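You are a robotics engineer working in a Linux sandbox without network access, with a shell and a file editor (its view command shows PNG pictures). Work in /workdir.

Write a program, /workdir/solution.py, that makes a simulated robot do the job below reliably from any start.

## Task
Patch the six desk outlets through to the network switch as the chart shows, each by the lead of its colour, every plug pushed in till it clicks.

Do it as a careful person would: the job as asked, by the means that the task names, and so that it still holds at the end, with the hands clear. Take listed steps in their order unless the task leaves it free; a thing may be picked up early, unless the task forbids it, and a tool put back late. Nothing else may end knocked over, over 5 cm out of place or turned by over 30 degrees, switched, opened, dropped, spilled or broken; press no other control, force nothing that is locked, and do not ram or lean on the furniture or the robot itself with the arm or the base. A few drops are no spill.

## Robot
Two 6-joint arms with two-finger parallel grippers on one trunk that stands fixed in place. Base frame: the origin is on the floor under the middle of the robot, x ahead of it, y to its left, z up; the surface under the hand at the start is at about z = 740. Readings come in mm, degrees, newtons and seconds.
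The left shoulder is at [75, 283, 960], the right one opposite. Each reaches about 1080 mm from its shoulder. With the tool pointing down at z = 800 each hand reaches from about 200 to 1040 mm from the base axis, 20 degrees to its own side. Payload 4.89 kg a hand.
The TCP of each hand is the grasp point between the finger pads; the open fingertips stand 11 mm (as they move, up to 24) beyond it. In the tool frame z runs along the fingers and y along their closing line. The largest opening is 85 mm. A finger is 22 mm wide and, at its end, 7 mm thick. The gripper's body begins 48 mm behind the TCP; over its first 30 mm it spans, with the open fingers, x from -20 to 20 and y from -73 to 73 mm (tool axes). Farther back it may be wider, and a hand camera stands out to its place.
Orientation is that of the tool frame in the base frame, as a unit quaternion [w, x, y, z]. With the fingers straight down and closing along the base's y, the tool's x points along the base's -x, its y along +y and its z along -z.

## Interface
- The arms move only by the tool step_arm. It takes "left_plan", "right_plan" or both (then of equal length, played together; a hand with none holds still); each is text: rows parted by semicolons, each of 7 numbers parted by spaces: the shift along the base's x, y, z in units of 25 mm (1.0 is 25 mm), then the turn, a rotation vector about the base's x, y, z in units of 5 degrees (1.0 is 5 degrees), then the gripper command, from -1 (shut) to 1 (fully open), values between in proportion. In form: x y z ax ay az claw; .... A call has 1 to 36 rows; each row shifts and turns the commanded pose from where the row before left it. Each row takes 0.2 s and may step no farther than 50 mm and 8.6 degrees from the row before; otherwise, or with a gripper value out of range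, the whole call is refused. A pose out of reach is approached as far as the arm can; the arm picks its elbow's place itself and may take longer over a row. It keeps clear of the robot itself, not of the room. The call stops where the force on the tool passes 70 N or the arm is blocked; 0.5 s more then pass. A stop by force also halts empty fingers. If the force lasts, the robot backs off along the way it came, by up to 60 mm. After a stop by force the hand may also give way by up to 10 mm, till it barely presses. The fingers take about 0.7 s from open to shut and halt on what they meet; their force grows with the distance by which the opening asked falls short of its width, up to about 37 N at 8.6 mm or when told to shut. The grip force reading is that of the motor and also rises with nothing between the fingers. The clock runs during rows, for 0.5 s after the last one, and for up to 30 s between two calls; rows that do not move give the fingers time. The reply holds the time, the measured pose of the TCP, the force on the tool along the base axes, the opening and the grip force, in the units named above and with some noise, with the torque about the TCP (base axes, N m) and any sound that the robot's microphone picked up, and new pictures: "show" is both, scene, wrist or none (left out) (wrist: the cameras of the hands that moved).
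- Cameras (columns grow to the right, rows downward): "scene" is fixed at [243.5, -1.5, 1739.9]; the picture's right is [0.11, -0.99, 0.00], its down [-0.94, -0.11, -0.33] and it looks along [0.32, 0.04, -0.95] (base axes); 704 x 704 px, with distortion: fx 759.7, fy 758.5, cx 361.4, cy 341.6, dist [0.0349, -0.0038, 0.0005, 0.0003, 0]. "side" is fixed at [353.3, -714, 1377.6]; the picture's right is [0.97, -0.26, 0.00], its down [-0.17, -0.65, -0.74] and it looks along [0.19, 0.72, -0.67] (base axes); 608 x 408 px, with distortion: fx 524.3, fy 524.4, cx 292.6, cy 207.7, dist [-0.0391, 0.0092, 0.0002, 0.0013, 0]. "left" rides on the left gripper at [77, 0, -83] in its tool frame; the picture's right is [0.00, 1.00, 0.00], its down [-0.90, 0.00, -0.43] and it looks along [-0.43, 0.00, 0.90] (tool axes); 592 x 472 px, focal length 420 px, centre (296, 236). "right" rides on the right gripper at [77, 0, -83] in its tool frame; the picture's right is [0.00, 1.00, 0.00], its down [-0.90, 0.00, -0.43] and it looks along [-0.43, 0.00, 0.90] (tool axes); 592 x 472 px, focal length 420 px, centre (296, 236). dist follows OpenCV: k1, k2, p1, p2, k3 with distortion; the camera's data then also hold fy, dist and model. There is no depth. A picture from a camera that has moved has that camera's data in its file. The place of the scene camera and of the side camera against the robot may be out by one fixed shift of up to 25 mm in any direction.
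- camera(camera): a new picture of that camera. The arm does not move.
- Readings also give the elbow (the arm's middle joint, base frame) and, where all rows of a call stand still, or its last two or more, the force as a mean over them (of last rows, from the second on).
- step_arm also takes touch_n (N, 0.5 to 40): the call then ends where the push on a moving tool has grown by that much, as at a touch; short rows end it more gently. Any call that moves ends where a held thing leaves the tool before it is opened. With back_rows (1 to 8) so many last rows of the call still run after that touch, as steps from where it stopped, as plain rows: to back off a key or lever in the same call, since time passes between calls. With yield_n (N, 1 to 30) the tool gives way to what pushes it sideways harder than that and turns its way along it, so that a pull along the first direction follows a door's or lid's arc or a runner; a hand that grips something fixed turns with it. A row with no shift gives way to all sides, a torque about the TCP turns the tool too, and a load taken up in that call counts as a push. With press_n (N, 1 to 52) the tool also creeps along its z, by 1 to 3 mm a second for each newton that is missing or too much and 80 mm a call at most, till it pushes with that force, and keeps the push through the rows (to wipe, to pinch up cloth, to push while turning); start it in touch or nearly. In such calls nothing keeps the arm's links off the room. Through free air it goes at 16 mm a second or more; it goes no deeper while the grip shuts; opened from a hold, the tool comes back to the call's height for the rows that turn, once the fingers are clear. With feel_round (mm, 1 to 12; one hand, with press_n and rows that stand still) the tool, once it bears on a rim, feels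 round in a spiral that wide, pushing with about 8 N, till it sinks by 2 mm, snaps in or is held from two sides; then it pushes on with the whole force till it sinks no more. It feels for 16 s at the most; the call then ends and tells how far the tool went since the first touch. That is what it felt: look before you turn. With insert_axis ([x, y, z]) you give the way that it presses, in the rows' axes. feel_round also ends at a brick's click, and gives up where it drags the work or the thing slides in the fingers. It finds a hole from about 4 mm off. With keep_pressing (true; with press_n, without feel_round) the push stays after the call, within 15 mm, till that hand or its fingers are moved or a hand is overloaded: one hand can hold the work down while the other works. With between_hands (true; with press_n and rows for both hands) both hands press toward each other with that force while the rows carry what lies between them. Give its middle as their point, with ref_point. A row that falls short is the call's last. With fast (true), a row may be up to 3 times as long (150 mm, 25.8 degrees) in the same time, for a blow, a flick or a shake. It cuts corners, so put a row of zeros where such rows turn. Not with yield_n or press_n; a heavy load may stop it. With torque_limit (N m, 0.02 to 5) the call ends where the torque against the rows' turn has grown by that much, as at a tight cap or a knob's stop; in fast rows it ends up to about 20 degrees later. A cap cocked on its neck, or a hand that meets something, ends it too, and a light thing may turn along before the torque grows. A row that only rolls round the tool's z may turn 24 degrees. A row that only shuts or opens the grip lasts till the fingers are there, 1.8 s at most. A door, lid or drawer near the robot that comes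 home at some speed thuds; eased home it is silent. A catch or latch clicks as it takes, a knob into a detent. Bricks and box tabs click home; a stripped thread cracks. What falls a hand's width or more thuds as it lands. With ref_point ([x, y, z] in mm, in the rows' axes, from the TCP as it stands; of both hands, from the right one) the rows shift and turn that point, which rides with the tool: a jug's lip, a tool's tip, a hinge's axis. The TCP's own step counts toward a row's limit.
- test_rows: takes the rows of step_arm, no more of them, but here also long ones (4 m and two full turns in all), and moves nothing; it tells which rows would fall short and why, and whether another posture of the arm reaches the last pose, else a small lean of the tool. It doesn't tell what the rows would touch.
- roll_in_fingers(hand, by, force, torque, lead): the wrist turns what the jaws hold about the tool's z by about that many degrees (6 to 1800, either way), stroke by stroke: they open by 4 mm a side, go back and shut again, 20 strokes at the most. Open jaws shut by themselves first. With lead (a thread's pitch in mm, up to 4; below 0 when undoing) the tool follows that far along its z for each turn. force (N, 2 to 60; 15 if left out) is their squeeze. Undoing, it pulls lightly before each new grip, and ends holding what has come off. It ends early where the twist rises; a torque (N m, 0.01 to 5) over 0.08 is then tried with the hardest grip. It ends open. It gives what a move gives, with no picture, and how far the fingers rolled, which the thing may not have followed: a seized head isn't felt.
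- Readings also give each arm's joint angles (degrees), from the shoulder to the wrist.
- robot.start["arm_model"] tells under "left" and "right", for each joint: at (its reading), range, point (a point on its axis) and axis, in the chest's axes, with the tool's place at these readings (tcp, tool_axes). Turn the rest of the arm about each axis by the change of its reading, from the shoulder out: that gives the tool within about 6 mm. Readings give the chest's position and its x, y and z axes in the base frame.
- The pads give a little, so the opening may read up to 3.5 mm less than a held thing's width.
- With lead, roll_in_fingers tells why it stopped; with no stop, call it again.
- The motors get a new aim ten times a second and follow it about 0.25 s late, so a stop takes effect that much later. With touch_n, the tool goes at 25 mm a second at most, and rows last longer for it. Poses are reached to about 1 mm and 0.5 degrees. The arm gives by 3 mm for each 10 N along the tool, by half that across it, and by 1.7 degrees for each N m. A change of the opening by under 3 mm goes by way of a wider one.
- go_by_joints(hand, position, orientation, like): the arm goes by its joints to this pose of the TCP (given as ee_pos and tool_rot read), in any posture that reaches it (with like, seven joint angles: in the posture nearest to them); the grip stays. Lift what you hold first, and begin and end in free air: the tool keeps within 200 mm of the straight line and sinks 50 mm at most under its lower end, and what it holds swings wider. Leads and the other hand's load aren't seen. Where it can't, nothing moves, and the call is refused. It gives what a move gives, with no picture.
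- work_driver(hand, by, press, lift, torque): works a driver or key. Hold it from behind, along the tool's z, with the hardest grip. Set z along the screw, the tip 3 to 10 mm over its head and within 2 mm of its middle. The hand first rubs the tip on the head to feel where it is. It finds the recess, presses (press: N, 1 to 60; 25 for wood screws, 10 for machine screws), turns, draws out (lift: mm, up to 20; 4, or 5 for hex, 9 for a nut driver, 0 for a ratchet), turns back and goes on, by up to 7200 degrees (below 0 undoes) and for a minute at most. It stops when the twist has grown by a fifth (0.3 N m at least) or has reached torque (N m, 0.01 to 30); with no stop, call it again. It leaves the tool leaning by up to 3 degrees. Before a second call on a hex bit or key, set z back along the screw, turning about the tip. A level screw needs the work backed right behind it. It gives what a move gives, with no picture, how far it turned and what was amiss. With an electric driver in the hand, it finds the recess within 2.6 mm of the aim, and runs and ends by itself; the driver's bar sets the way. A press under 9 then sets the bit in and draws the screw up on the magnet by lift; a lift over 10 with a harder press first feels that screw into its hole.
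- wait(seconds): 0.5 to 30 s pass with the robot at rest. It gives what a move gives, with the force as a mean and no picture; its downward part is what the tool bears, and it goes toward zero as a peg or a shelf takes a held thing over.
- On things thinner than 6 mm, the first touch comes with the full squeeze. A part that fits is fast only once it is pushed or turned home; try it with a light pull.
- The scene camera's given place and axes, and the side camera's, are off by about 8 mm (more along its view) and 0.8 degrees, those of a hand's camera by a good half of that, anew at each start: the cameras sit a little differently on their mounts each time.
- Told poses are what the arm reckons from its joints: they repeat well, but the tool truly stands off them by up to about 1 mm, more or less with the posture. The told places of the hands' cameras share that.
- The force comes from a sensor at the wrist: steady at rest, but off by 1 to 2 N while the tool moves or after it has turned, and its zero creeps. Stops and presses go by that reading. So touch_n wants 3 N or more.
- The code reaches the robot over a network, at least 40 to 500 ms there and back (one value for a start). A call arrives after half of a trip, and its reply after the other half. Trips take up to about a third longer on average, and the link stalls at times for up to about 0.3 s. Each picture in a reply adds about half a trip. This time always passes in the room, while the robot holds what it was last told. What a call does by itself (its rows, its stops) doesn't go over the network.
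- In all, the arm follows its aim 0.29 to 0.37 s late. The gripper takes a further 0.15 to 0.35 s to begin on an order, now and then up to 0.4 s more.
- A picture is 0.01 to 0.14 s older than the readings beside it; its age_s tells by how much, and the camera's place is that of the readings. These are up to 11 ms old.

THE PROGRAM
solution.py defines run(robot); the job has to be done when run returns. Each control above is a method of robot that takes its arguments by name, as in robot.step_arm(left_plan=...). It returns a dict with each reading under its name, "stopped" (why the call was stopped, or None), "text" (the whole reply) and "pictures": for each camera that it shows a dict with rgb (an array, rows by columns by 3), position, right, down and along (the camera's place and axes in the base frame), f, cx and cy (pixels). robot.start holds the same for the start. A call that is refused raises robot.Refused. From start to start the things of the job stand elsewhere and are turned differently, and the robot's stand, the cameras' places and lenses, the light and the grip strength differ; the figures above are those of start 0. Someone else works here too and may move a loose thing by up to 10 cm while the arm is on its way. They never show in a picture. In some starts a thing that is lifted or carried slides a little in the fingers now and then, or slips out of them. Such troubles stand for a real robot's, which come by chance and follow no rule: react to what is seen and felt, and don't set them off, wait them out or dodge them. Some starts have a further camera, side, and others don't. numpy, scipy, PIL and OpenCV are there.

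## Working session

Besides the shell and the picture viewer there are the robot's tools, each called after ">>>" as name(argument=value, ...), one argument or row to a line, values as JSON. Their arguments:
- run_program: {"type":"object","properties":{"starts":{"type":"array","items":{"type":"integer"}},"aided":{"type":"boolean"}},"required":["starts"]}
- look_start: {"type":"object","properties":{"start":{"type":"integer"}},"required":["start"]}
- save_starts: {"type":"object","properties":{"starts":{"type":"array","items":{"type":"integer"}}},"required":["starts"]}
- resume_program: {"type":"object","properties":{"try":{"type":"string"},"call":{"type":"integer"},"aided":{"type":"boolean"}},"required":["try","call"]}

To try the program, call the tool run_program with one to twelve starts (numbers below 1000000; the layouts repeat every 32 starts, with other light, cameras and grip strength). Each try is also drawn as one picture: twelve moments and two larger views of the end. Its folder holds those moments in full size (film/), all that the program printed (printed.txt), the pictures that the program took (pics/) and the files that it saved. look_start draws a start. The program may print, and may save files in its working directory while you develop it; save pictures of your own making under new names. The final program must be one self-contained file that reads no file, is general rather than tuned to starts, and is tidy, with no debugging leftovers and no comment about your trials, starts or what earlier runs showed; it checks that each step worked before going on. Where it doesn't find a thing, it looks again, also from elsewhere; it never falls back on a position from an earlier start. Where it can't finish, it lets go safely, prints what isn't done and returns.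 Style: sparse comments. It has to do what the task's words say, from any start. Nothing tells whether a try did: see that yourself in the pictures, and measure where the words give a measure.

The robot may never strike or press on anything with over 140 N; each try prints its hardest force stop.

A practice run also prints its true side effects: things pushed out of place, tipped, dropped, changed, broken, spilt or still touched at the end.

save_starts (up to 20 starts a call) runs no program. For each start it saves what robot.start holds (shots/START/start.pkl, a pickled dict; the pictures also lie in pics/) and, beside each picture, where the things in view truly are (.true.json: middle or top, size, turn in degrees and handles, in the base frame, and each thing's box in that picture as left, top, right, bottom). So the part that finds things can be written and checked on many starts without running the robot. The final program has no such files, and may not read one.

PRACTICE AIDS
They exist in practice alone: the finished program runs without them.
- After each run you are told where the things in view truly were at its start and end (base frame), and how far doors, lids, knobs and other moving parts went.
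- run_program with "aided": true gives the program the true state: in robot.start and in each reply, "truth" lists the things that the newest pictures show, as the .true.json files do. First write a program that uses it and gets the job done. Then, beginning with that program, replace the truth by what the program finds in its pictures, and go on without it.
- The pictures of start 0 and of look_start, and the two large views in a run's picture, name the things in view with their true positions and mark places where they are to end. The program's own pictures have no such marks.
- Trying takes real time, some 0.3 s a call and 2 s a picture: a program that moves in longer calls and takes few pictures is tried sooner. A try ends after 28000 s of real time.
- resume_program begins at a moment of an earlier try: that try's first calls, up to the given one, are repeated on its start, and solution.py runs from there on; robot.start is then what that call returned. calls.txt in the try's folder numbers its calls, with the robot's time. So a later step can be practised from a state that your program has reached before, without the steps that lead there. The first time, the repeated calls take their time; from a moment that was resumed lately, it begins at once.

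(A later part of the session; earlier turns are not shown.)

```bash
cd /workdir && cat src/a_base.py src/b_arm.py src/z_exp.py
```

```text
"""Patches six desk outlets to a network switch as the chart behind them shows.

The left hand serves the switch and the right hand the outlets. Lengths are in mm, angles in degrees.
A plug's frame has its origin in the middle of the boot's front face, x toward the nose and z toward the latch;
a jack's frame is that of a plug seated in it.
"""
import itertools
import re

import cv2
import numpy as np
from scipy import ndimage, sparse
from scipy.optimize import least_squares, linear_sum_assignment
from scipy.sparse.csgraph import connected_components, dijkstra, minimum_spanning_tree
from scipy.spatial import cKDTree
from scipy.spatial.transform import Rotation

HANDS = ("left", "right")
SIDE = {"left": 1.0, "right": -1.0}
X, Y, Z = np.eye(3)
DOWN = np.diag([-1.0, 1.0, -1.0])


def unit(v):
    v = np.asarray(v, float)
    return v / max(np.linalg.norm(v), 1e-9)


def turn(vector):
    return Rotation.from_rotvec(np.radians(np.asarray(vector, float))).as_matrix()


def turn_of(matrix):
    return np.degrees(Rotation.from_matrix(matrix).as_rotvec())


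def heading(angle):
    return np.array([np.cos(np.radians(angle)), np.sin(np.radians(angle)), 0.0])


def bearing(v):
    return float(np.degrees(np.arctan2(v[1], v[0])))


def wrap(angle):
    return (angle + 180.0) % 360.0 - 180.0


class Pose:
    def __init__(self, p=(0, 0, 0), R=np.eye(3)):
        self.p, self.R = np.array(p, float), np.array(R, float)

    def __matmul__(self, other):
        return Pose(self.p + self.R @ other.p, self.R @ other.R)

    def __call__(self, points):
        return np.asarray(points, float) @ self.R.T + self.p

    def inv(self):
        return Pose(-self.R.T @ self.p, self.R.T)

    def moved(self, shift):
        return Pose(self.p + shift, self.R)


def frame(origin, x, z=Z):
    x = unit(x)
    z = unit(z - x * (x @ z))
    return Pose(origin, np.stack([x, np.cross(z, x), z], 1))


def lean_and_yaw(R):
    """Splits a tool orientation into its lean from straight down (a rotation vector) and its yaw."""
    axis = np.cross(-Z, R[:, 2])
    lean = unit(axis) * np.degrees(np.arctan2(np.linalg.norm(axis), -R[2, 2]))
    return lean, bearing(-(turn(-lean) @ R)[:, 0])


def tool_pose(p, yaw=0.0, lean=(0, 0, 0)):
    return Pose(p, turn(lean) @ turn(yaw * Z) @ DOWN)


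class Arms:
    """Moves the arms and keeps track of the commanded poses, from which each call's rows go on.

    After a free move the record is drawn toward the measured pose, so that small losses don't add up."""

    def __init__(self, robot):
        self.robot, self.reply = robot, robot.start
        self.aim = {h: self.pose(h) for h in HANDS}
        self.gap = {h: 85.0 for h in HANDS}
        self.sounds = {"snap": 0, "pop": 0}

    def pose(self, hand):
        w, x, y, z = self.reply[hand + "_tool_rot"]
        return Pose(self.reply[hand + "_ee_pos"], Rotation.from_quat([x, y, z, w]).as_matrix())

    def force(self, hand):
        return np.array(self.reply[hand + "_wrist_force"], float)

    def opening(self, hand):
        return self.reply[hand + "_opening"]

    def move(self, ways, gaps=None, step=40.0, rest=1, look=False, **options):
        """Takes each hand through its list of poses, as far as they are in reach; returns whether it got there."""
        self.gap.update(gaps or {})
        ways = {h: w if isinstance(w, list) else [w] for h, w in ways.items()}
        ways.update({h: [self.aim[h]] for h in gaps or {} if h not in ways})
        track = [{h: self.aim[h] for h in ways}]
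        for k in range(max(map(len, ways.values()))):
            legs = {h: (track[-1][h], w[min(k, len(w) - 1)]) for h, w in ways.items()}
            count = max(rows_needed(a, b, step) for a, b in legs.values())
            track += [{h: between(a, b, (i + 1) / count) for h, (a, b) in legs.items()} for i in range(count)]
        track += [track[-1]] * rest
        for first in range(0, len(track) - 1, 36):
            part = track[first:first + 37]
            reach = self.in_reach(part)
            if reach < len(part):
                self.play(part[:reach] + [part[reach - 1]], **options)
                return False
            if not self.play(part, show="wrist" if look and first + 37 >= len(track) else "none", **options):
                return False
        for hand in ways:
            if rest and np.linalg.norm(track[-1][hand].p - track[0][hand].p) > 15:
                self.aim[hand] = between(self.aim[hand], self.pose(hand), 0.7)
        return True

    def in_reach(self, track):
        """How many of a track's poses the arms can follow."""
        if all(np.linalg.norm(track[0][h].p - poses[h].p) < 60 for poses in track for h in poses):
            return len(track)
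        text = self.robot.test_rows(**self.plans(track))["text"]
        trace_test(text)
        return min(map(int, re.findall(r"fall short: rows? (\d+)", text)), default=len(track))

    def play(self, track, **options):
        self.reply = self.robot.step_arm(**self.plans(track), **options)
        for sound in self.sounds:
            self.sounds[sound] += len(re.findall("heard:.*" + sound, self.reply["text"]))
        trace_reply(self.reply)
        astray = self.reply["stopped"] or "out of reach" in self.reply["text"]
        self.aim.update({h: self.pose(h) for h in track[-1]} if astray else track[-1])
        return not astray

    def plans(self, track):
        plans = {}
        for hand in track[0]:
            claw = np.clip(self.gap[hand] / 42.5 - 1, -1, 1)
            rows = [[*(b[hand].p - a[hand].p) / 25, *turn_of(b[hand].R @ a[hand].R.T) / 5, claw]
                    for a, b in zip(track, track[1:])]
            plans[hand + "_plan"] = ";".join(" ".join("%.5f" % v for v in row) for row in rows)
        return plans


def between(a, b, t):
    """Lean and yaw change apart, so that the wrist never winds up."""
    (lean_a, yaw_a), (lean_b, yaw_b) = lean_and_yaw(a.R), lean_and_yaw(b.R)
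    return tool_pose(a.p + t * (b.p - a.p), yaw_a + t * (yaw_b - yaw_a), lean_a + t * (lean_b - lean_a))


def rows_needed(a, b, step):
    (lean_a, yaw_a), (lean_b, yaw_b) = lean_and_yaw(a.R), lean_and_yaw(b.R)
    angle = np.hypot(np.linalg.norm(lean_b - lean_a), yaw_b - yaw_a)
    if max(np.linalg.norm(lean_a), np.linalg.norm(lean_b)) > 20:
        angle = max(angle, 0.85 * (np.linalg.norm(lean_b - lean_a) + abs(yaw_b - yaw_a)))
    return max(1, int(np.ceil(max(np.linalg.norm(b.p - a.p) / step, angle / 8))))



import pickle
LOG={'pics':[],'holds':[],'n':0}
TXT=[]
def trace(*a): TXT.append(' '.join(map(str,a))); open('trace.txt','w').write('\n'.join(TXT)+'\n')
def trace_if(c,*a):
    if c: trace(*a)
def trace_test(t):
    LOG['n']+=1
    if 'short' in t: trace('  ! test',LOG['n'],t[:150])
def trace_limit(job,step):
    trace('--- call',LOG['n'])
    if job.arms.reply['clock']>LIMIT: trace_end(job); raise Limit
LIMIT=1300
def trace_pictures(p): LOG['pics'].append(p)
def trace_reply(r):
    LOG['n']+=1
    h=[l for l in r['text'].splitlines() if l.startswith('heard') and l!='heard: snap']
    if r['stopped'] or h or 'out of reach' in r['text']: trace('  ! call',LOG['n'],str(r['stopped'])[:170],h)
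def trace_desk(job,views,leads):
    im=np.clip(job.desk.sheet.draw(views)[...,::-1]*1.3,0,255).astype(np.uint8).copy()
    for l in leads.values():
        if l is None: continue
        cv2.polylines(im,[job.desk.sheet.pixel(l.line).round().astype(np.int32)],False,(255,255,255),1)
        for p in l.plugs.values():
            if p is not None:
                a,b=job.desk.sheet.pixel(p([[0,0,0],[25,0,0]])).round().astype(int); cv2.arrowedLine(im,tuple(a),tuple(b),(255,255,255),1)
    cv2.imwrite('desk%03d.jpg'%LOG['n'],im)
def trace_hold(job,h,c):
    LOG['holds'].append((len(LOG['pics'])-1,{h:(c,job.plug_pose(h).p,job.plug_pose(h).R,job.held[h].p,job.held[h].R)}))
def trace_scene(job,q):
    if q: job.arms.robot.camera(camera='scene'); LOG['n']+=1
FIRST=True
def trace_order(job,c):
    if FIRST:
        want='blue' if job.middle[0]>750 else 'red'
        return job.jacks[c]['right']-10*(c==want)
    return job.jacks[c]['right']
def trace_pass(job): pass
def trace_begin(job): np.set_printoptions(precision=2,suppress=True,linewidth=200)
def trace_end(job):
    trace('END t=%.0f'%job.arms.reply['clock'],job.arms.sounds,{c:e for c,e in job.loose.items() if e})
    print(TXT[-1])
    LOG['mount']={h:(c.mount.p,c.mount.R,c.cast) for h,c in job.cameras.items()}
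    LOG['fix']={h:(f.pose.p,f.yaw) for h,f in job.fixtures.items() if f.pose}
    pickle.dump(LOG,open('log.pkl','wb'))
class Limit(Exception): pass
run_=run
def run(robot):
    try: run_(robot)
    except Limit: pass
```

```bash
cd /workdir && sed -n 1,420p src/j_job.py
```

```text
# Distance, yaw and forward lean of the looks at each fixture.
SIGHTS = {"left": [(280, 0, 0), (210, 0, 22), (190, 55, 30), (180, 0, 40), (230, -55, 30)],
          "right": [(230, 0, 0), (260, 0, 12), (220, 70, 12), (200, 0, 30), (220, -70, 12)]}
PARK = {h: tool_pose([480, 540 * SIDE[h], 1090]) for h in HANDS}
CARRY = TABLE + 200
LEAD_LENGTH = 540.0
PASSING, PASSED = -30, 80.0
LOOP_REACH = 250.0
PECKS = [(0, 0)] + [radius * heading(angle)[1::-1] for radius, count in ((1.8, 6), (3.6, 10))
                    for angle in sorted(np.arange(count) * 360 / count, key=lambda a: -abs(heading(a)[0]))]


def other(hand):
    return HANDS[hand == "left"]


class Job:
    def __init__(self, robot):
        self.arms = Arms(robot)
        self.cameras = {h: Camera() for h in HANDS}
        self.switch, self.outlets = new_switch(), new_outlets()
        self.fixtures = {"left": self.switch, "right": self.outlets}
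        self.jacks, self.loose = {}, {}
        self.offset = {"left": np.array([0, 0, 1.0]), "right": np.array([0, 0, 1.6])}
        self.held, self.desk, self.on_top = {}, None, None
        self.history = {c: [] for c in COLOURS}

    @property
    def middle(self):
        return (self.switch.pose.p + self.outlets.pose.p) / 2

    def jack(self, colour, hand):
        return self.fixtures[hand].jack(self.jacks[colour][hand])

    def look(self, ways, gaps=None):
        if not self.arms.move(ways, gaps, rest=2, look=True):
            self.arms.move({h: self.arms.aim[h] for h in ways}, rest=2, look=True)
        trace_pictures(self.arms.reply["pictures"])
        return {h: View(self.arms.reply["pictures"][h], self.cameras[h]) for h in ways}

    def find_fixtures(self):
        """Finds and measures the switch and the outlets; returns each hand's view of their numbers."""
        for x, y in ((700, -30), (760, -130), (640, 70), (780, 70), (620, -130), (700, -30)):
            self.look({h: tool_pose([x, y + 160 * SIDE[h], 1090]) for h in HANDS})
            pictures = self.arms.reply["pictures"]
            for hand, camera in self.cameras.items():
                camera.mount = Pose()
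                camera.balance([pictures[hand]])
            views = [View(pictures[h], self.cameras[h]) for h in HANDS]
            if find_switch(self.switch, views) and find_outlets(self.outlets, views[1:]):
                looks = [self.look(self.sights(k)) for k in range(5)]
                if all(gauge(self.fixtures[h], self.cameras[h], [look[h] for look in looks]) for h in HANDS):
                    return looks[0]
        return None

    def sights(self, index, shift=0.0):
        ways = {}
        for hand, fixture in self.fixtures.items():
            distance, yaw, lean = SIGHTS[hand][index]
            ways[hand] = viewpoint(fixture.pose.p, distance + shift, yaw, [0, -lean, 0])
        return ways

    def read_chart(self, numbers):
        x, y, _ = self.middle
        for back, aside, lean in ((165, 0, 58), (195, 30, 62), (150, -30, 54), (230, 0, 66)):
            numbers = numbers or self.look(self.sights(0, aside))
            view = self.look({"left": tool_pose([x - 165, y + 330, 1060]),
                              "right": tool_pose([x - back, y + aside, 1060], 0, [0, -lean, 0])})["right"]
            rows = chart_rows(view, [x + 130, y, TABLE + 196], self.switch.yaw)
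            if len(rows) == len(COLOURS):
                ports = match_numbers([row[1] for row in rows.values()],
                                      *jack_numbers(self.switch, numbers["left"], [26, 0, 26], (12, 13), True))
                outlets = match_numbers([row[0] for row in rows.values()],
                                        *jack_numbers(self.outlets, numbers["right"], [-15.5, 0, -9], (18, 8), False))
                if ports is not None and outlets is not None:
                    self.jacks = {c: {"left": p, "right": o} for c, p, o in zip(rows, ports, outlets)}
                    self.loose = {c: set(HANDS) for c in rows}
                    return True
            numbers = None
        return False

    def survey(self, shift):
        x, y, _ = self.middle
        views = []
        for depth in np.linspace(x - 105, 360, 2 + (x > 790)):
            views += self.look({h: tool_pose([depth + shift / 2, y + 205 * SIDE[h] + shift, 1100]) for h in HANDS},
                               dict.fromkeys(HANDS, 85.0)).values()
        sheet = Sheet(level([0, y, TABLE + 4]), (-520, 520), (-x - 150, -240), 1.0)
        self.desk = Desk(views, sheet, self.switch, self.outlets)
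        leads = {c: self.desk.lead(c) for c, ends in self.loose.items() if ends}
        trace_desk(self, views, leads)
        return {c: lead for c, lead in leads.items() if lead}

    def nearer_hand(self, point):
        return "left" if point[1] > self.middle[1] else "right"

    def examine(self, colour, plugs):
        """Takes a close look at plugs, each with the hand under whose name it is given."""
        looks = []
        for tip, lean in ((-30, -4), (-8, 24)):
            ways = {h: viewpoint(p.p, 255, 90, [tip, lean * np.sign(500 - p.p[0]), 0]) for h, p in plugs.items()}
            looks.append(self.look({**PARK, **ways} if len(plugs) < 2 and not looks else ways))
        handles = {}
        for hand, near in plugs.items():
            views, sheet = [look[hand] for look in looks], Sheet(level(near.p), (-90, 90), (-90, 90), 0.7)
            desks = [Desk([view], sheet, self.switch, self.outlets) for view in views]
            rough = find_plug(views, desks, colour, near)
            if rough:
                pose, quarters, misfit = fit_plug(views, colour, rough)
                if misfit < 35:
                    handles[hand] = Handle(colour, pose, quarters, desks)
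        return handles

    def plug_handles(self, lead):
        """The lead's loose plugs, by the hand that is to plug each in."""
        plugs = {h: p for h, p in lead.plugs.items() if p and self.switch.distance(p.p) > 35}
        loose = self.loose[lead.colour]
        if len(loose) == 1:
            hand = next(iter(loose))
            jack = self.jack(lead.colour, other(hand)).p
            far = max(HANDS, key=lambda h: np.linalg.norm(lead.line[0 if h == "left" else -1] - jack))
            plugs = {hand: plugs[far]} if far in plugs else {}
        if len(plugs) == 2 and plugs["left"].p[1] - plugs["right"].p[1] > 300:
            return self.examine(lead.colour, plugs)
        found = {h: self.examine(lead.colour, {self.nearer_hand(p.p): p}) for h, p in plugs.items()}
        return {h: next(iter(handle.values())) for h, handle in found.items() if handle}

    def under_loops(self, point):
        """Whether a point lies where the leads that are plugged in already hang."""
        spans = [self.jack(c, h).p[1] for c, ends in self.loose.items() for h in HANDS if h not in ends]
        return bool(spans) and point[0] > self.middle[0] - LOOP_REACH and min(spans) - 20 < point[1] < max(spans) + 30

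    def patch_grasps(self, colour, handles):
        """Grasps from which all the lead's loose plugs can go straight into their jacks, or None."""
        grasps = {}
        for hand in self.loose[colour]:
            handle = handles.get(hand)
            if not handle or handle.quarters or handle.level.R[2, 2] < 0.95:
                return None
            tool = handle.pose @ PATCH_GRIP[hand]
            gap = handle.opening_for(tool, self.fixtures.values())
            trace_if(gap != 27.7 or self.under_loops(handle.pose.p), "  patch grasp", hand, gap, self.under_loops(handle.pose.p))
            if not gap or not -30 < lean_and_yaw(tool.R)[1] < 150 or SIDE[hand] * (tool.p - self.middle)[1] < -100:
                return None
            grasps[hand] = Grasp(handle, tool, gap)
        if len(grasps) == 2:
            left, right = (handles[h].pose.p for h in HANDS)
            if left[1] - right[1] < 300 or self.under_loops(left) or self.under_loops(right):
                return None
        return grasps

    def moving_grasps(self, lead, handles):
        """The grasps by which the lead can be laid out anew, the best first."""
        options = [(handle, raised, 40 * raised + 100 * self.under_loops(handle.pose.p) + 30 * (end == "right"))
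                   for end, handle in handles.items() for raised in (0, max(TABLE + 10.6 - handle.pose.p[2], 1))]
        quarters = {end: handle.quarters for end, handle in handles.items()}
        for end in HANDS if len(self.loose[lead.colour]) == 2 else ():
            line = lead.line if end == "left" else lead.line[::-1]
            roll = quarters.get(end, -quarters.get(other(end), 0) % 4)
            for k in range(25, len(line) // 2, 8):
                pose = frame([*line[k, :2], TABLE + 5.4], line[k - 5] - line[k + 5]) @ Pose([11, 0, 0], turn(90 * roll * X))
                options.append((Handle(lead.colour, pose, roll, [self.desk], 2.0 * k), 0, 300 + 2 * k))
        for handle, raised, _ in sorted(options, key=lambda option: option[2]):
            rolled = handle.quarters and not handle.back and len(self.loose[lead.colour]) == 2
            for slant, ahead in itertools.product((PASSING, 0) if rolled else (0,), (True, False)):
                tool = handle.level @ grip(slant, ahead, 0.0 if handle.back else 3.0, raised)
                gap = handle.opening_for(tool, self.fixtures.values())
                if gap and abs(lean_and_yaw(tool.R)[1]) < 125:
                    yield Grasp(handle, tool, gap, slant)
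                    break

    def take(self, grasps):
        """Shuts the hands on their handles; returns whether each holds what it should."""
        arms = self.arms
        ways = {h: [g.above(CARRY - g.tool.p[2]), g.above(22)] for h, g in grasps.items()}
        if arms.move({**PARK, **ways}, {h: g.gap for h, g in grasps.items()}, rest=2):
            for hand, grasp in grasps.items():
                if not arms.move({hand: [grasp.above(4), grasp.tool]}, step=4, touch_n=6):
                    arms.move({hand: arms.aim[hand].moved(0.7 * Z)})
        trace("  at", *[(arms.pose(h).p - g.tool.p).round(1) for h, g in grasps.items()])
        if all(np.linalg.norm(arms.pose(h).p - g.tool.p) < 2.8 for h, g in grasps.items()):
            arms.move({}, dict.fromkeys(grasps, SHUT), rest=4)
            trace("  shut", [(arms.opening(h), arms.reply[h + "_finger_force"]) for h in grasps])
            if all(-3.5 < arms.opening(h) - g.handle.width < 1.5 for h, g in grasps.items()):
                self.held = {h: g.hold(arms.pose(h)) for h, g in grasps.items()}
                return True
        self.let_go({h: g.gap for h, g in grasps.items()})
        return False

    def check_holds(self, colour):
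        """Looks at the plugs in the fingers; allows for a small slide, and refuses a large one."""
        for hand, view in self.look({h: self.arms.aim[h] for h in self.held}).items():
            trace_hold(self, hand, colour)
            slide, misfit = slide_in_hand(view, colour, self.plug_pose(hand))
            moved = np.linalg.norm(slide([8, 0, 0]) - [8, 0, 0])
            if misfit > 140 or moved > 7 or slide.p[0] < -3:
                return False
            if moved > 3:
                self.held[hand] = slide.inv() @ self.held[hand]
        return True

    def let_go(self, gaps):
        if gaps:
            self.arms.move({}, gaps, rest=3)
            self.held = {h: hold for h, hold in self.held.items() if h not in gaps}
            self.withdraw(gaps)

    def withdraw(self, hands):
        clear = {h: self.arms.aim[h] @ Pose([0, 0, -45]) for h in hands}
        self.arms.move({h: [pose, pose.moved(max(CARRY - pose.p[2], 0) * Z)] for h, pose in clear.items()}, step=25)

    def carry(self, ways, step, rest=1):
        """Moves held plugs through poses of their own; returns whether they are all still held at the end."""
        arrived = self.arms.move({h: [pose @ self.held[h] for pose in way] for h, way in ways.items()}, None, step, rest)
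        for hand in [h for h in self.held if self.arms.opening(h) < 2]:
            trace("  lost", hand)
            del self.held[hand]
        return arrived and all(h in self.held for h in ways)

    def plug_pose(self, hand):
        return self.arms.pose(hand) @ self.held[hand].inv()

    def free_strip(self, colour):
        """Where to put the lead's plugs down, in the open on the robot's side of the desk."""
        x, y, _ = self.middle
        loose = self.loose[colour]
        if len(loose) == 2:
            layouts = [{h: [depth, y + aside + 265 * SIDE[h]] for h in HANDS}
                       for depth in np.arange(x - LOOP_REACH - 20, 315, -15) for aside in (0, -25, 25)]
        else:
            hand = next(iter(loose))
            jack = self.jack(colour, other(hand)).p
            layouts = [{hand: jack[:2] + reach * heading(180 - SIDE[hand] * angle)[:2]}
                       for angle in (45, 55, 35, 25) for reach in (410, 380, 350)]

        def room(layout):
            spots = [[p[0] + u, p[1] + v, TABLE] for p in layout.values() for u in (-25, 0, 25) for v in (-40, 0, 40)]
            return min(self.desk.room(np.array(spots), colour).min(), 30)

        return {h: frame([*p, TABLE + 7], SIDE[h] * Y) for h, p in max(layouts, key=room).items()}

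    def lay_out(self, grasp):
        """Draws the lead off the desk by one end, and lays it down straight on the free strip."""
        hand, handle = self.nearer_hand(grasp.tool.p), grasp.handle
        trace("  relay", hand, handle.pose.p.round(), "back", handle.back, "q", handle.quarters, "z %.1f" % grasp.tool.p[2], grasp.gap, grasp.slant)
        if not self.take({hand: grasp}):
            return False
        loose, targets = self.loose[handle.colour], self.free_strip(handle.colour)
        back, quarters = handle.back, handle.quarters
        here = self.plug_pose(hand)
        way = [here.moved(45 * Z)]
        if len(loose) == 2:
            way.append(here.moved([targets[hand].p[0] - here.p[0], 0, 70]))
        if grasp.slant and self.carry({hand: way}, step=35, rest=0):
            way = []
            if self.hand_over(hand, quarters):
                hand, back, quarters = other(hand), PASSED, 0
        if hand in self.held:
            end = other(hand) if len(loose) == 2 else next(iter(loose))
            along, drop = SIDE[end] * Y, LEAD_LENGTH - back + 25
            last = targets[end] @ Pose([-back, 0, 0], turn(90 * quarters * X))
            last = last.moved(max(TABLE + 2 - (last @ self.held[hand])(hand_outline(12))[:, 2].min(), 0) * Z)
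            if len(loose) == 2:
                way.append(last.moved(drop * Z - (drop + 35) * along))
            else:
                way.append(Pose([*(here.p + last.p)[:2] / 2, TABLE + 150], here.R))
            self.carry({hand: way + [last.moved(50 * Z - 25 * along)]}, step=35, rest=2)
            self.set_down({hand: last})
        return True

    def hand_over(self, giver, quarters):
        """Lets a rolled lead hang from its plug, and has the other hand take the cable from the latch side."""
        arms, taker = self.arms, other(giver)
        plug, faced = (frame([440, 0, TABLE + LEAD_LENGTH - 20], Z, heading(swing * (quarters - 2) - 90 * SIDE[giver]))
                       for swing in (62, 28))
        hold = grip(PASSING, True, 0, -11)
        tool = faced.moved(-PASSED * Z) @ hold
        if not self.carry({giver: [plug.moved(60 * Z), plug]}, step=35, rest=3):
            return False
        if arms.move({taker: [tool @ Pose([0, 0, -130]), tool @ Pose([0, 0, -50])]}, {taker: 40.0}) and arms.move({taker: tool}, step=10):
            trace_pass(self)
            arms.move({}, {taker: SHUT}, rest=4)
            trace("  passed", arms.opening(taker), arms.force(taker))
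            if 2 < arms.opening(taker) < 8:
                self.held[taker] = hold
                del self.held[giver]
        free = other(next(iter(self.held)))
        arms.move({}, {free: 40.0}, rest=3)
        arms.move({free: [arms.aim[free] @ Pose([0, 0, -130]), PARK[free]]})
        return free == giver

    def set_down(self, targets):
        """Lowers held plugs to the desk and lets go: at their targets, or else under where they are."""
        targets = {h: target for h, target in targets.items() if h in self.held}
        if targets and not self.carry({h: [target.moved(8 * Z)] for h, target in targets.items()}, step=20):
            places = {h: self.plug_pose(h) for h in self.held}
            targets = {h: Pose([*place.p[:2], targets[h].p[2]], place.R) for h, place in places.items()}
        for hand in list(self.held):
            self.arms.move({hand: targets[hand] @ self.held[hand]}, step=5, rest=0, touch_n=6)
        self.let_go({h: 30.0 for h in list(self.held)})

    def put_down(self, colour):
        """Gives up on the plugs in hand and puts them back on the desk."""
        self.let_go({h: 21.0 for h in HANDS if h not in self.held and self.arms.gap[h] == SHUT})
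        if self.held:
            targets = self.free_strip(colour)
            if len(self.held) == 1:
                self.arms.move({h: PARK[h] for h in HANDS if h not in self.held})
            places = {h: self.plug_pose(h) for h in self.held}
            self.carry({h: [p.moved(max(TABLE + 140 - p.p[2], 0) * Z), targets[h].moved(140 * Z)] for h, p in places.items()}, step=25)
            self.set_down(targets)

    def bring_to_jacks(self, colour):
        ways, both = {}, len(self.held) == 2
        covered = any(len(ends) < 2 for c, ends in self.loose.items() if c != colour)
        places = {h: self.plug_pose(h) for h in self.held}
        centre = np.mean([place.p for place in places.values()], 0)
        for hand, here in places.items():
            way = [here.moved(40 * Z + 0.05 * (centre - here.p))]
            if both and covered:
                depth = min(self.middle[0] - LOOP_REACH - 70, centre[0])
                way.append(Pose([depth, way[0].p[1], TABLE + 50], here.R))
            way.append(Pose([*(way[-1].p + 0.1 * (centre - way[-1].p))[:2], TABLE + 170], here.R))
            jack = self.jack(colour, hand) @ Pose(self.offset[hand])
            over = jack @ Pose([-30, 0, 0])
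            ways[hand] = way + [Pose([*over.p[:2], TABLE + 170], over.R), over]
        return self.carry(ways, step=30)

    def push(self, hand, aim):
        """Feeds the plug toward a jack in small steps; tells whether it clicked, met the rim or jammed."""
        arms, axis = self.arms, aim.R[:, 0]
        if not self.carry({hand: [aim @ Pose([-13, 0, 0])]}, step=12, rest=2):
            return "jam"
        snaps, rest, touch, outcome = arms.sounds["snap"], arms.force(hand), None, "jam"
        log = []
        for fed in np.arange(-6, 12, 2.5):
            if not self.carry({hand: [aim @ Pose([fed, 0, 0])]}, step=4, rest=0):
                break
            depth, load = aim.inv()(self.plug_pose(hand).p)[0], (rest - arms.force(hand)) @ axis
            log.append("%.1f:%.0f" % (depth, load))
            if arms.sounds["snap"] > snaps:
                self.carry({hand: [aim @ Pose([fed + np.clip((17 - load) / 2.5, 0, 3), 0, 0])]}, step=4, rest=0)
                trace("  push", hand, *log, "snap")
                return "click"
            touch = depth if touch is None and load > 3 else touch
            if load > (11 if depth < -6.2 else 19) and depth < touch + 1.2:
                outcome = "rim"
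                break
            if load > 30 or depth > 1:
                break
        trace("  push", hand, *log, outcome)
        if hand in self.held:
            self.carry({hand: [aim @ Pose([-13, 0, 0])]}, step=8, rest=0)
        return outcome

    def seat(self, colour, hand):
        """Tries the plug at the jack's measured place and then round it; returns whether it clicked in."""
        jack, jams = self.jack(colour, hand), 0
        for peck in PECKS:
            outcome = self.push(hand, jack @ Pose(self.offset[hand] + [0, *peck]))
            if outcome == "click":
                self.loose[colour].remove(hand)
                if hand in self.held:
                    found = jack.inv()(self.plug_pose(hand).p)
                    self.offset[hand][1:] += np.clip(found - self.offset[hand], -1.5, 1.5)[1:] / 2
                    trace("  seated", colour, hand, found.round(1), (jack.R.T @ self.arms.force(hand)).round())
                self.arms.move({hand: Pose(self.arms.pose(hand).p, self.arms.aim[hand].R)}, rest=0)
                self.let_go({hand: 21.0})
                return True
            jams += outcome == "jam"
            if hand not in self.held or jams > 2 or (outcome == "jam" and not self.check_holds(colour)):
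                break
        return False

    def patch(self, colour, grasps):
        if not self.take(grasps):
            return False
        if self.bring_to_jacks(colour) and self.check_holds(colour):
            all(self.seat(colour, hand) for hand in HANDS if hand in grasps)
        self.put_down(colour)
        return True

    def check_jacks(self):
        """Looks at the plugs that should be in their jacks, and counts those that are missing as loose."""
        self.arms.sounds["pop"] = 0
        looks = [self.look(self.sights(k, 120)) for k in (1, 2, 4)]
        for colour, ends in self.loose.items():
            for hand in set(HANDS) - ends:
                boot = self.jack(colour, hand)([[(x, y, 0) for y in (-4, 4)] for x in (-4, -10)])
                seen = [tint(hsv_of(look[hand].sample(boot), 0.1), colour).mean() for look in looks]
                trace("  jack", colour, hand, np.round(seen, 2))
                if np.median(seen) < 0.2:
                    ends.add(hand)

    def advance(self, lead, leads, aside):
        """Plugs a lead in if it lies ready, and otherwise lays it out; tells which, or that the grasp missed."""
        colour, past = lead.colour, self.history[lead.colour]
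        buried = len(self.loose[colour]) == 2 and colour != self.on_top and any(
            lead.crossings_under(top) for top in leads.values() if top is not lead and len(self.loose[top.colour]) == 2)
        trace("t=%.0f" % self.arms.reply["clock"], colour, sorted(self.loose[colour]), "buried" * buried, "aside" * aside, " ".join("%s%d" % (c[0], l.length) for c, l in leads.items() if not 530 < l.length < 555))
        misses = len(list(itertools.takewhile("missed".__eq__, reversed(past))))
        handles = self.plug_handles(lead)
        grasps = not (aside or buried or misses > 1) and self.patch_grasps(colour, handles)
        if grasps:
            return "patched" if self.patch(colour, grasps) else "missed"
        options = list(itertools.islice(self.moving_grasps(lead, handles), 1 + misses // 2))
        if options and self.lay_out(options[-1]):
            self.on_top = colour
            return "laid"
        return "missed"

    def work(self):
        """Goes from the left outlet to the right, since each lead arches over the outlets to the left of its own."""
        for step in range(60):
            if self.arms.sounds["pop"] or not any(self.loose.values()):
                self.check_jacks()
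            waiting = [c for c, ends in self.loose.items() if ends and len(self.history[c]) < 18]
            if not waiting:
```

```bash
cd /workdir && sed -n 420,445p src/j_job.py; cat src/h_grasp.py src/g_plug.py; cat tl.sh; ls
```

```text
            if not waiting:
                break
            trace_limit(self, step)
            turn_for = min(waiting, key=lambda c: (len(self.history[c]) // 9, self.jacks[c]["right"]))
            leads = self.survey(20 * (step % 3 - 1))
            draped = [c for c, lead in leads.items() if len(self.loose[c]) == 2 and len(self.history[c]) < 4
                      and (self.outlets.distance(lead.line) < -2).sum() > 8]
            colour = turn_for if turn_for in draped else next(iter(draped), turn_for)
            self.history[colour].append(self.advance(leads[colour], leads, colour != turn_for) if colour in leads else "missed")


def run(robot):
    job = Job(robot)
    trace_begin(job)
    numbers = job.find_fixtures()
    if not numbers:
        print("Nothing is patched: the switch and the outlets were not found.")
    elif not job.read_chart(numbers):
        print("Nothing is patched: the chart could not be read.")
    else:
        job.work()
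        for colour, ends in job.loose.items():
            if ends:
                print("Not done: the %s lead is loose at its %s end." % (colour, " and ".join(sorted(ends))))
    job.arms.move(PARK)
    trace_end(job)


TIP = 24.0
SHUT = 0.0


def grip(slant, camera_ahead, forward=0.0, raised=0.0):
    """The tool's pose against a level plug that it takes from above, with the fingertips just clear of the desk."""
    sine, cosine = np.sin(np.radians(slant)), np.cos(np.radians(slant))
    origin = [forward - TIP * sine - 11 * cosine, 0, TIP * cosine + 11 * abs(sine) - 4.6 + raised]
    return frame(origin, np.array([cosine, 0, sine]) * (1 if camera_ahead else -1), np.array([sine, 0, -cosine]))


PATCH_GRIP = {"left": grip(0, False, -1.0), "right": grip(36, True, 0.5)}


def hand_outline(gap):
    """Points on the outside of the hand and its camera, in the tool frame."""
    rings = np.array([(TIP, 11, gap / 2 + 7), (-2, 11, gap / 2 + 9), (-14, 14, gap / 2 + 22), (-30, 19, gap / 2 + 38),
                      (-60, 20, 68), (-78, 36, 60), (-150, 45, 45)])
    rings = np.stack([np.interp(np.arange(0, 6.01, 0.25), range(7), column) for column in rings.T], 1)
    body = [(a * x, b * y, z) for z, x, y in rings for a, b in itertools.product((-1, 0, 1), repeat=2)]
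    return np.vstack([body, LENS(list(itertools.product((-16, 16), (-16, 16), (-26, 4))))])


def fingertips(gap, width):
    """Points on the ends of the fingers, all the way that they sweep as they shut on a thing."""
    across = np.arange(width / 2 + 1.5, gap / 2 + 7.6, 1.5)
    return np.array([(x, side * y, TIP) for x in np.linspace(-11, 11, 9) for side in (-1, 1) for y in across])


class Handle:
    """A place at which a lead can be taken: a plug, or the cable some way back from one.

    `level` is its frame with z up; `quarters` is how far the lead is rolled there from latch up."""

    def __init__(self, colour, pose, quarters, desks, back=0.0):
        self.colour, self.pose, self.quarters, self.desks, self.back = colour, pose, quarters, desks, back
        self.level = pose @ Pose(R=turn(-90 * quarters * X))
        self.width = 5.5 if back else 11.0 if quarters % 2 else 13.7

    def opening_for(self, tool, fixtures):
        """The widest opening with which the hand can come down here, or None."""
        for gap in np.array([14, 10, 7]) + max(self.width, 11):
            outline, tips = tool(hand_outline(gap)), tool(fingertips(gap, self.width))
            low = tips[tips[:, 2] < TABLE + 5.7]
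            if (min(fixture.distance(outline).min() for fixture in fixtures) > 2 and outline[-8:, 2].min() > TABLE + 25
                    and all((desk.room(low, self.colour) > 0).all() for desk in self.desks)):
                return gap
        return None


class Grasp:
    def __init__(self, handle, tool, gap, slant=0):
        self.handle, self.tool, self.gap, self.slant = handle, tool, gap, slant

    def above(self, height):
        return self.tool.moved(height * Z)

    def hold(self, tool):
        """The tool's pose in the plug's frame once the fingers have shut there, which centres the plug between them."""
        found = self.handle.level.inv() @ tool
        flat = np.array([1.0, 0.0, 1.0])
        return Pose(R=turn(-90 * self.handle.quarters * X)) @ frame(found.p * flat, found.R[:, 0] * flat, found.R[:, 2] * flat)


def prism(*sections, bevel=0.0):
    """The corners of a body given by its cross sections (x, half width, bottom, top)."""
    return np.unique([(x, side * (half - bevel * k), z) for x, half, bottom, top in sections for side in (-1, 1)
                      for k in (0, 1) for z in (bottom + bevel * (1 - k), top - bevel * (1 - k))], axis=0)


BOOT = prism((0, 6.8, -5.5, 5.5), (-11.8, 6.7, -5.6, 5.6), (-17.8, 3.8, -4.1, 4.1), bevel=0.9)
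NECK = prism((-17.8, 3.7, -4, 4), (-24, 3.3, -3.3, 3.3), (-32, 2.9, -2.9, 2.9), bevel=1.2)
NOSE = prism((0, 5.85, -3.8, 3.8), (8, 5.85, -3.8, 3.8))
LATCH = prism((6.5, 1.75, 4, 5), (-8.1, 1.75, 6.5, 7.5))


class Silhouette:
    """The coloured part of a plug as one view shows it, to be compared with a plug's shape."""

    def __init__(self, view, colour, rough):
        self.view = view
        hsv = hsv_of(view.rgb, 0.6)
        self.scale = view.f[0] / np.linalg.norm(rough.p - view.pose.p)
        window = view.project(rough(prism((12, 15, -5, 5), (-27, 15, -5, 5))))
        inside = cv2.fillConvexPoly(np.zeros(hsv.shape[:2], np.uint8), cv2.convexHull(window.astype(np.int32)), 1)
        step = max(1, int(self.scale / 1.2))
        self.pixels = np.argwhere(inside[::step, ::step])[:, ::-1] * step
        u, v = self.pixels.T
        tinted = tint(hsv, colour)
        chroma = hsv[..., 1] * hsv[..., 2] * (tinted > 0.02)
        share = chroma / (cv2.dilate(chroma, disc(2.5 * self.scale)) + 1)
        seen = cv2.morphologyEx(np.minimum(2 * tinted, ramp(share, 0.2, 0.65)), cv2.MORPH_CLOSE, disc(3))
        others = np.max([tint(hsv[v, u], c) for c in COLOURS if c != colour], 0)
        self.seen, self.weight = seen[v, u], step / self.scale * (1 - 0.6 * others)

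    def depth_in(self, corners):
        hull = cv2.convexHull(self.view.project(corners).astype(np.float32))[:, 0].astype(float)
        edges = np.roll(hull, -1, 0) - hull
        inward = edges[:, ::-1] * [-1, 1] / (np.linalg.norm(edges, axis=1, keepdims=True) + 1e-9)
        return (inward @ self.pixels.T - (hull * inward).sum(1)[:, None]).min(0)

    def misfit(self, plug, swell):
        eye = plug.inv()(self.view.pose.p)
        depth = np.maximum(self.depth_in(plug(BOOT)), self.depth_in(plug(NECK)))
        for part, in_front in ((NOSE, eye[0] > 0), (LATCH, eye[2] > 5)):
            if in_front:
                depth = np.minimum(depth, -self.depth_in(plug(part)))
        return (ramp(depth + swell, -1.1, 1.1) - self.seen) * self.weight


def nearest_point(starts, directions):
    across = [np.eye(3) - np.outer(d, d) for d in directions]
    return np.linalg.solve(sum(across), sum(a @ s for a, s in zip(across, starts)))


def refine(function, x, steps, rounds):
    """Gauss-Newton with given difference steps; returns the parameters and the sum of squares."""
    x, now = np.array(x, float), function(x)
    for _ in range(rounds):
        slopes = np.stack([function(x + step) - now for step in np.diag(steps)], 1)
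        change = -steps * np.linalg.solve(slopes.T @ slopes + 1e-3 * np.eye(len(x)), slopes.T @ now)
        trials = [(x + share * change, function(x + share * change)) for share in (1.0, 2.0)]
        better, then = min(trials, key=lambda t: t[1] @ t[1])
        if then @ then > 0.998 * now @ now:
            break
        x, now = better, then
    return x, now @ now


def fit_plug(views, colour, rough):
    """A plug's pose, how many quarter turns it is rolled from latch up, and the misfit in mm2 for each view."""
    silhouettes = [Silhouette(view, colour, rough) for view in views]

    def pose_of(x, quarters):
        return Pose(x[:3], turn(x[3] * Z) @ turn(x[4] * Y) @ turn((x[5] + 90 * quarters) * X))

    def misfit(x, quarters):
        leanings = [(x[2] - rough.p[2]) / 4, x[4] / 6, x[5] / 6, x[6] * 2]
        return np.concatenate([s.misfit(pose_of(x, quarters), x[6]) for s in silhouettes] + [leanings])

    steps, start = np.array([0.2, 0.2, 0.3, 0.8, 1.5, 1.5, 0.2]), [*rough.p, bearing(rough.R[:, 0]), 0, 0, 0]
    start = refine(lambda x: misfit(x, 2), start, steps, 6)[0]
    fits = [(*refine(lambda x: misfit(x, q), [*start[:5], 0, 0], steps, 8), q) for q in range(4)]
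    x, cost, quarters = min(fits, key=lambda fit: fit[1])
    trace("  fit", colour, x[:6].round(1), [round(f[1]) for f in fits])
    rest = TABLE + (6.8 if quarters % 2 else 5.4)
    if x[2] < rest + 1.8 and abs(x[4]) < 7 and abs(x[5]) < 10:
        free = [0, 1, 3, 6]
        x[[2, 4, 5]] = rest, 0, 0
        x[free] = refine(lambda y: misfit([y[0], y[1], rest, y[2], 0, 0, y[3]], quarters), x[free], steps[free], 6)[0]
    return pose_of(x, quarters), quarters, cost / len(views)


def slide_in_hand(view, colour, plug):
    """How a held plug sits against where it is thought to be, and the misfit in mm2."""
    silhouette = Silhouette(view, colour, plug)

    def misfit(x):
        return np.append(silhouette.misfit(plug @ Pose(x[:3], turn(x[3] * Y)), x[4]), x * [0.5, 2, 0.7, 0.15, 2])

    steps = np.array([0.2, 0.2, 0.3, 1.5, 0.2])
    x, cost = min((refine(misfit, np.array([along, 0, 0, 0, 0.0]), steps, 10) for along in (-5, 0, 5)), key=lambda fit: fit[1])
    trace("  in hand", x.round(1), round(cost))
    return Pose([x[0], 0, x[2]], turn(x[3] * Y)), cost


def find_plug(views, desks, colour, near):
    """The rough pose of a plug close to an expected one, from where its end lies in each view."""
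    ends = []
    for desk in desks:
        lead = desk.lead(colour)
        plugs = [p for p in (lead.plugs.values() if lead else ()) if p and p.R[:, 0] @ near.R[:, 0] > 0.5]
        plugs = [p for p in plugs if np.linalg.norm(p.p - near.p) < 60]
        if not plugs:
            return None
        ends.append(min(plugs, key=lambda p: np.linalg.norm(p.p - near.p)))
    rays = [unit(end.p - view.pose.p) for end, view in zip(ends, views)]
    place = nearest_point([end.p for end in ends], rays)
    if not TABLE - 6 < place[2] < TABLE + 100:
        return None
    if place[2] < TABLE + 12:
        place = np.mean([end.p + ray * (TABLE + 5.5 - end.p[2]) / ray[2] for end, ray in zip(ends, rays)], 0)
    return frame(place, sum(end.R[:, 0] for end in ends))
#!/bin/sh
# brief trace: tl.sh RUN [extra exclusion regex]
grep -v "^---" runs/$1/trace.txt | grep -vE "^gauge|^  (${2:-fit})" | sed "s/\['left', 'right'\]//" | cut -c1-150
build.sh
dev.py
exp_020.py
kin0.py
lib0.py
mont.py
pics
runs
shots
show.py
solution.py
src
start0
tl.sh
tmp
```

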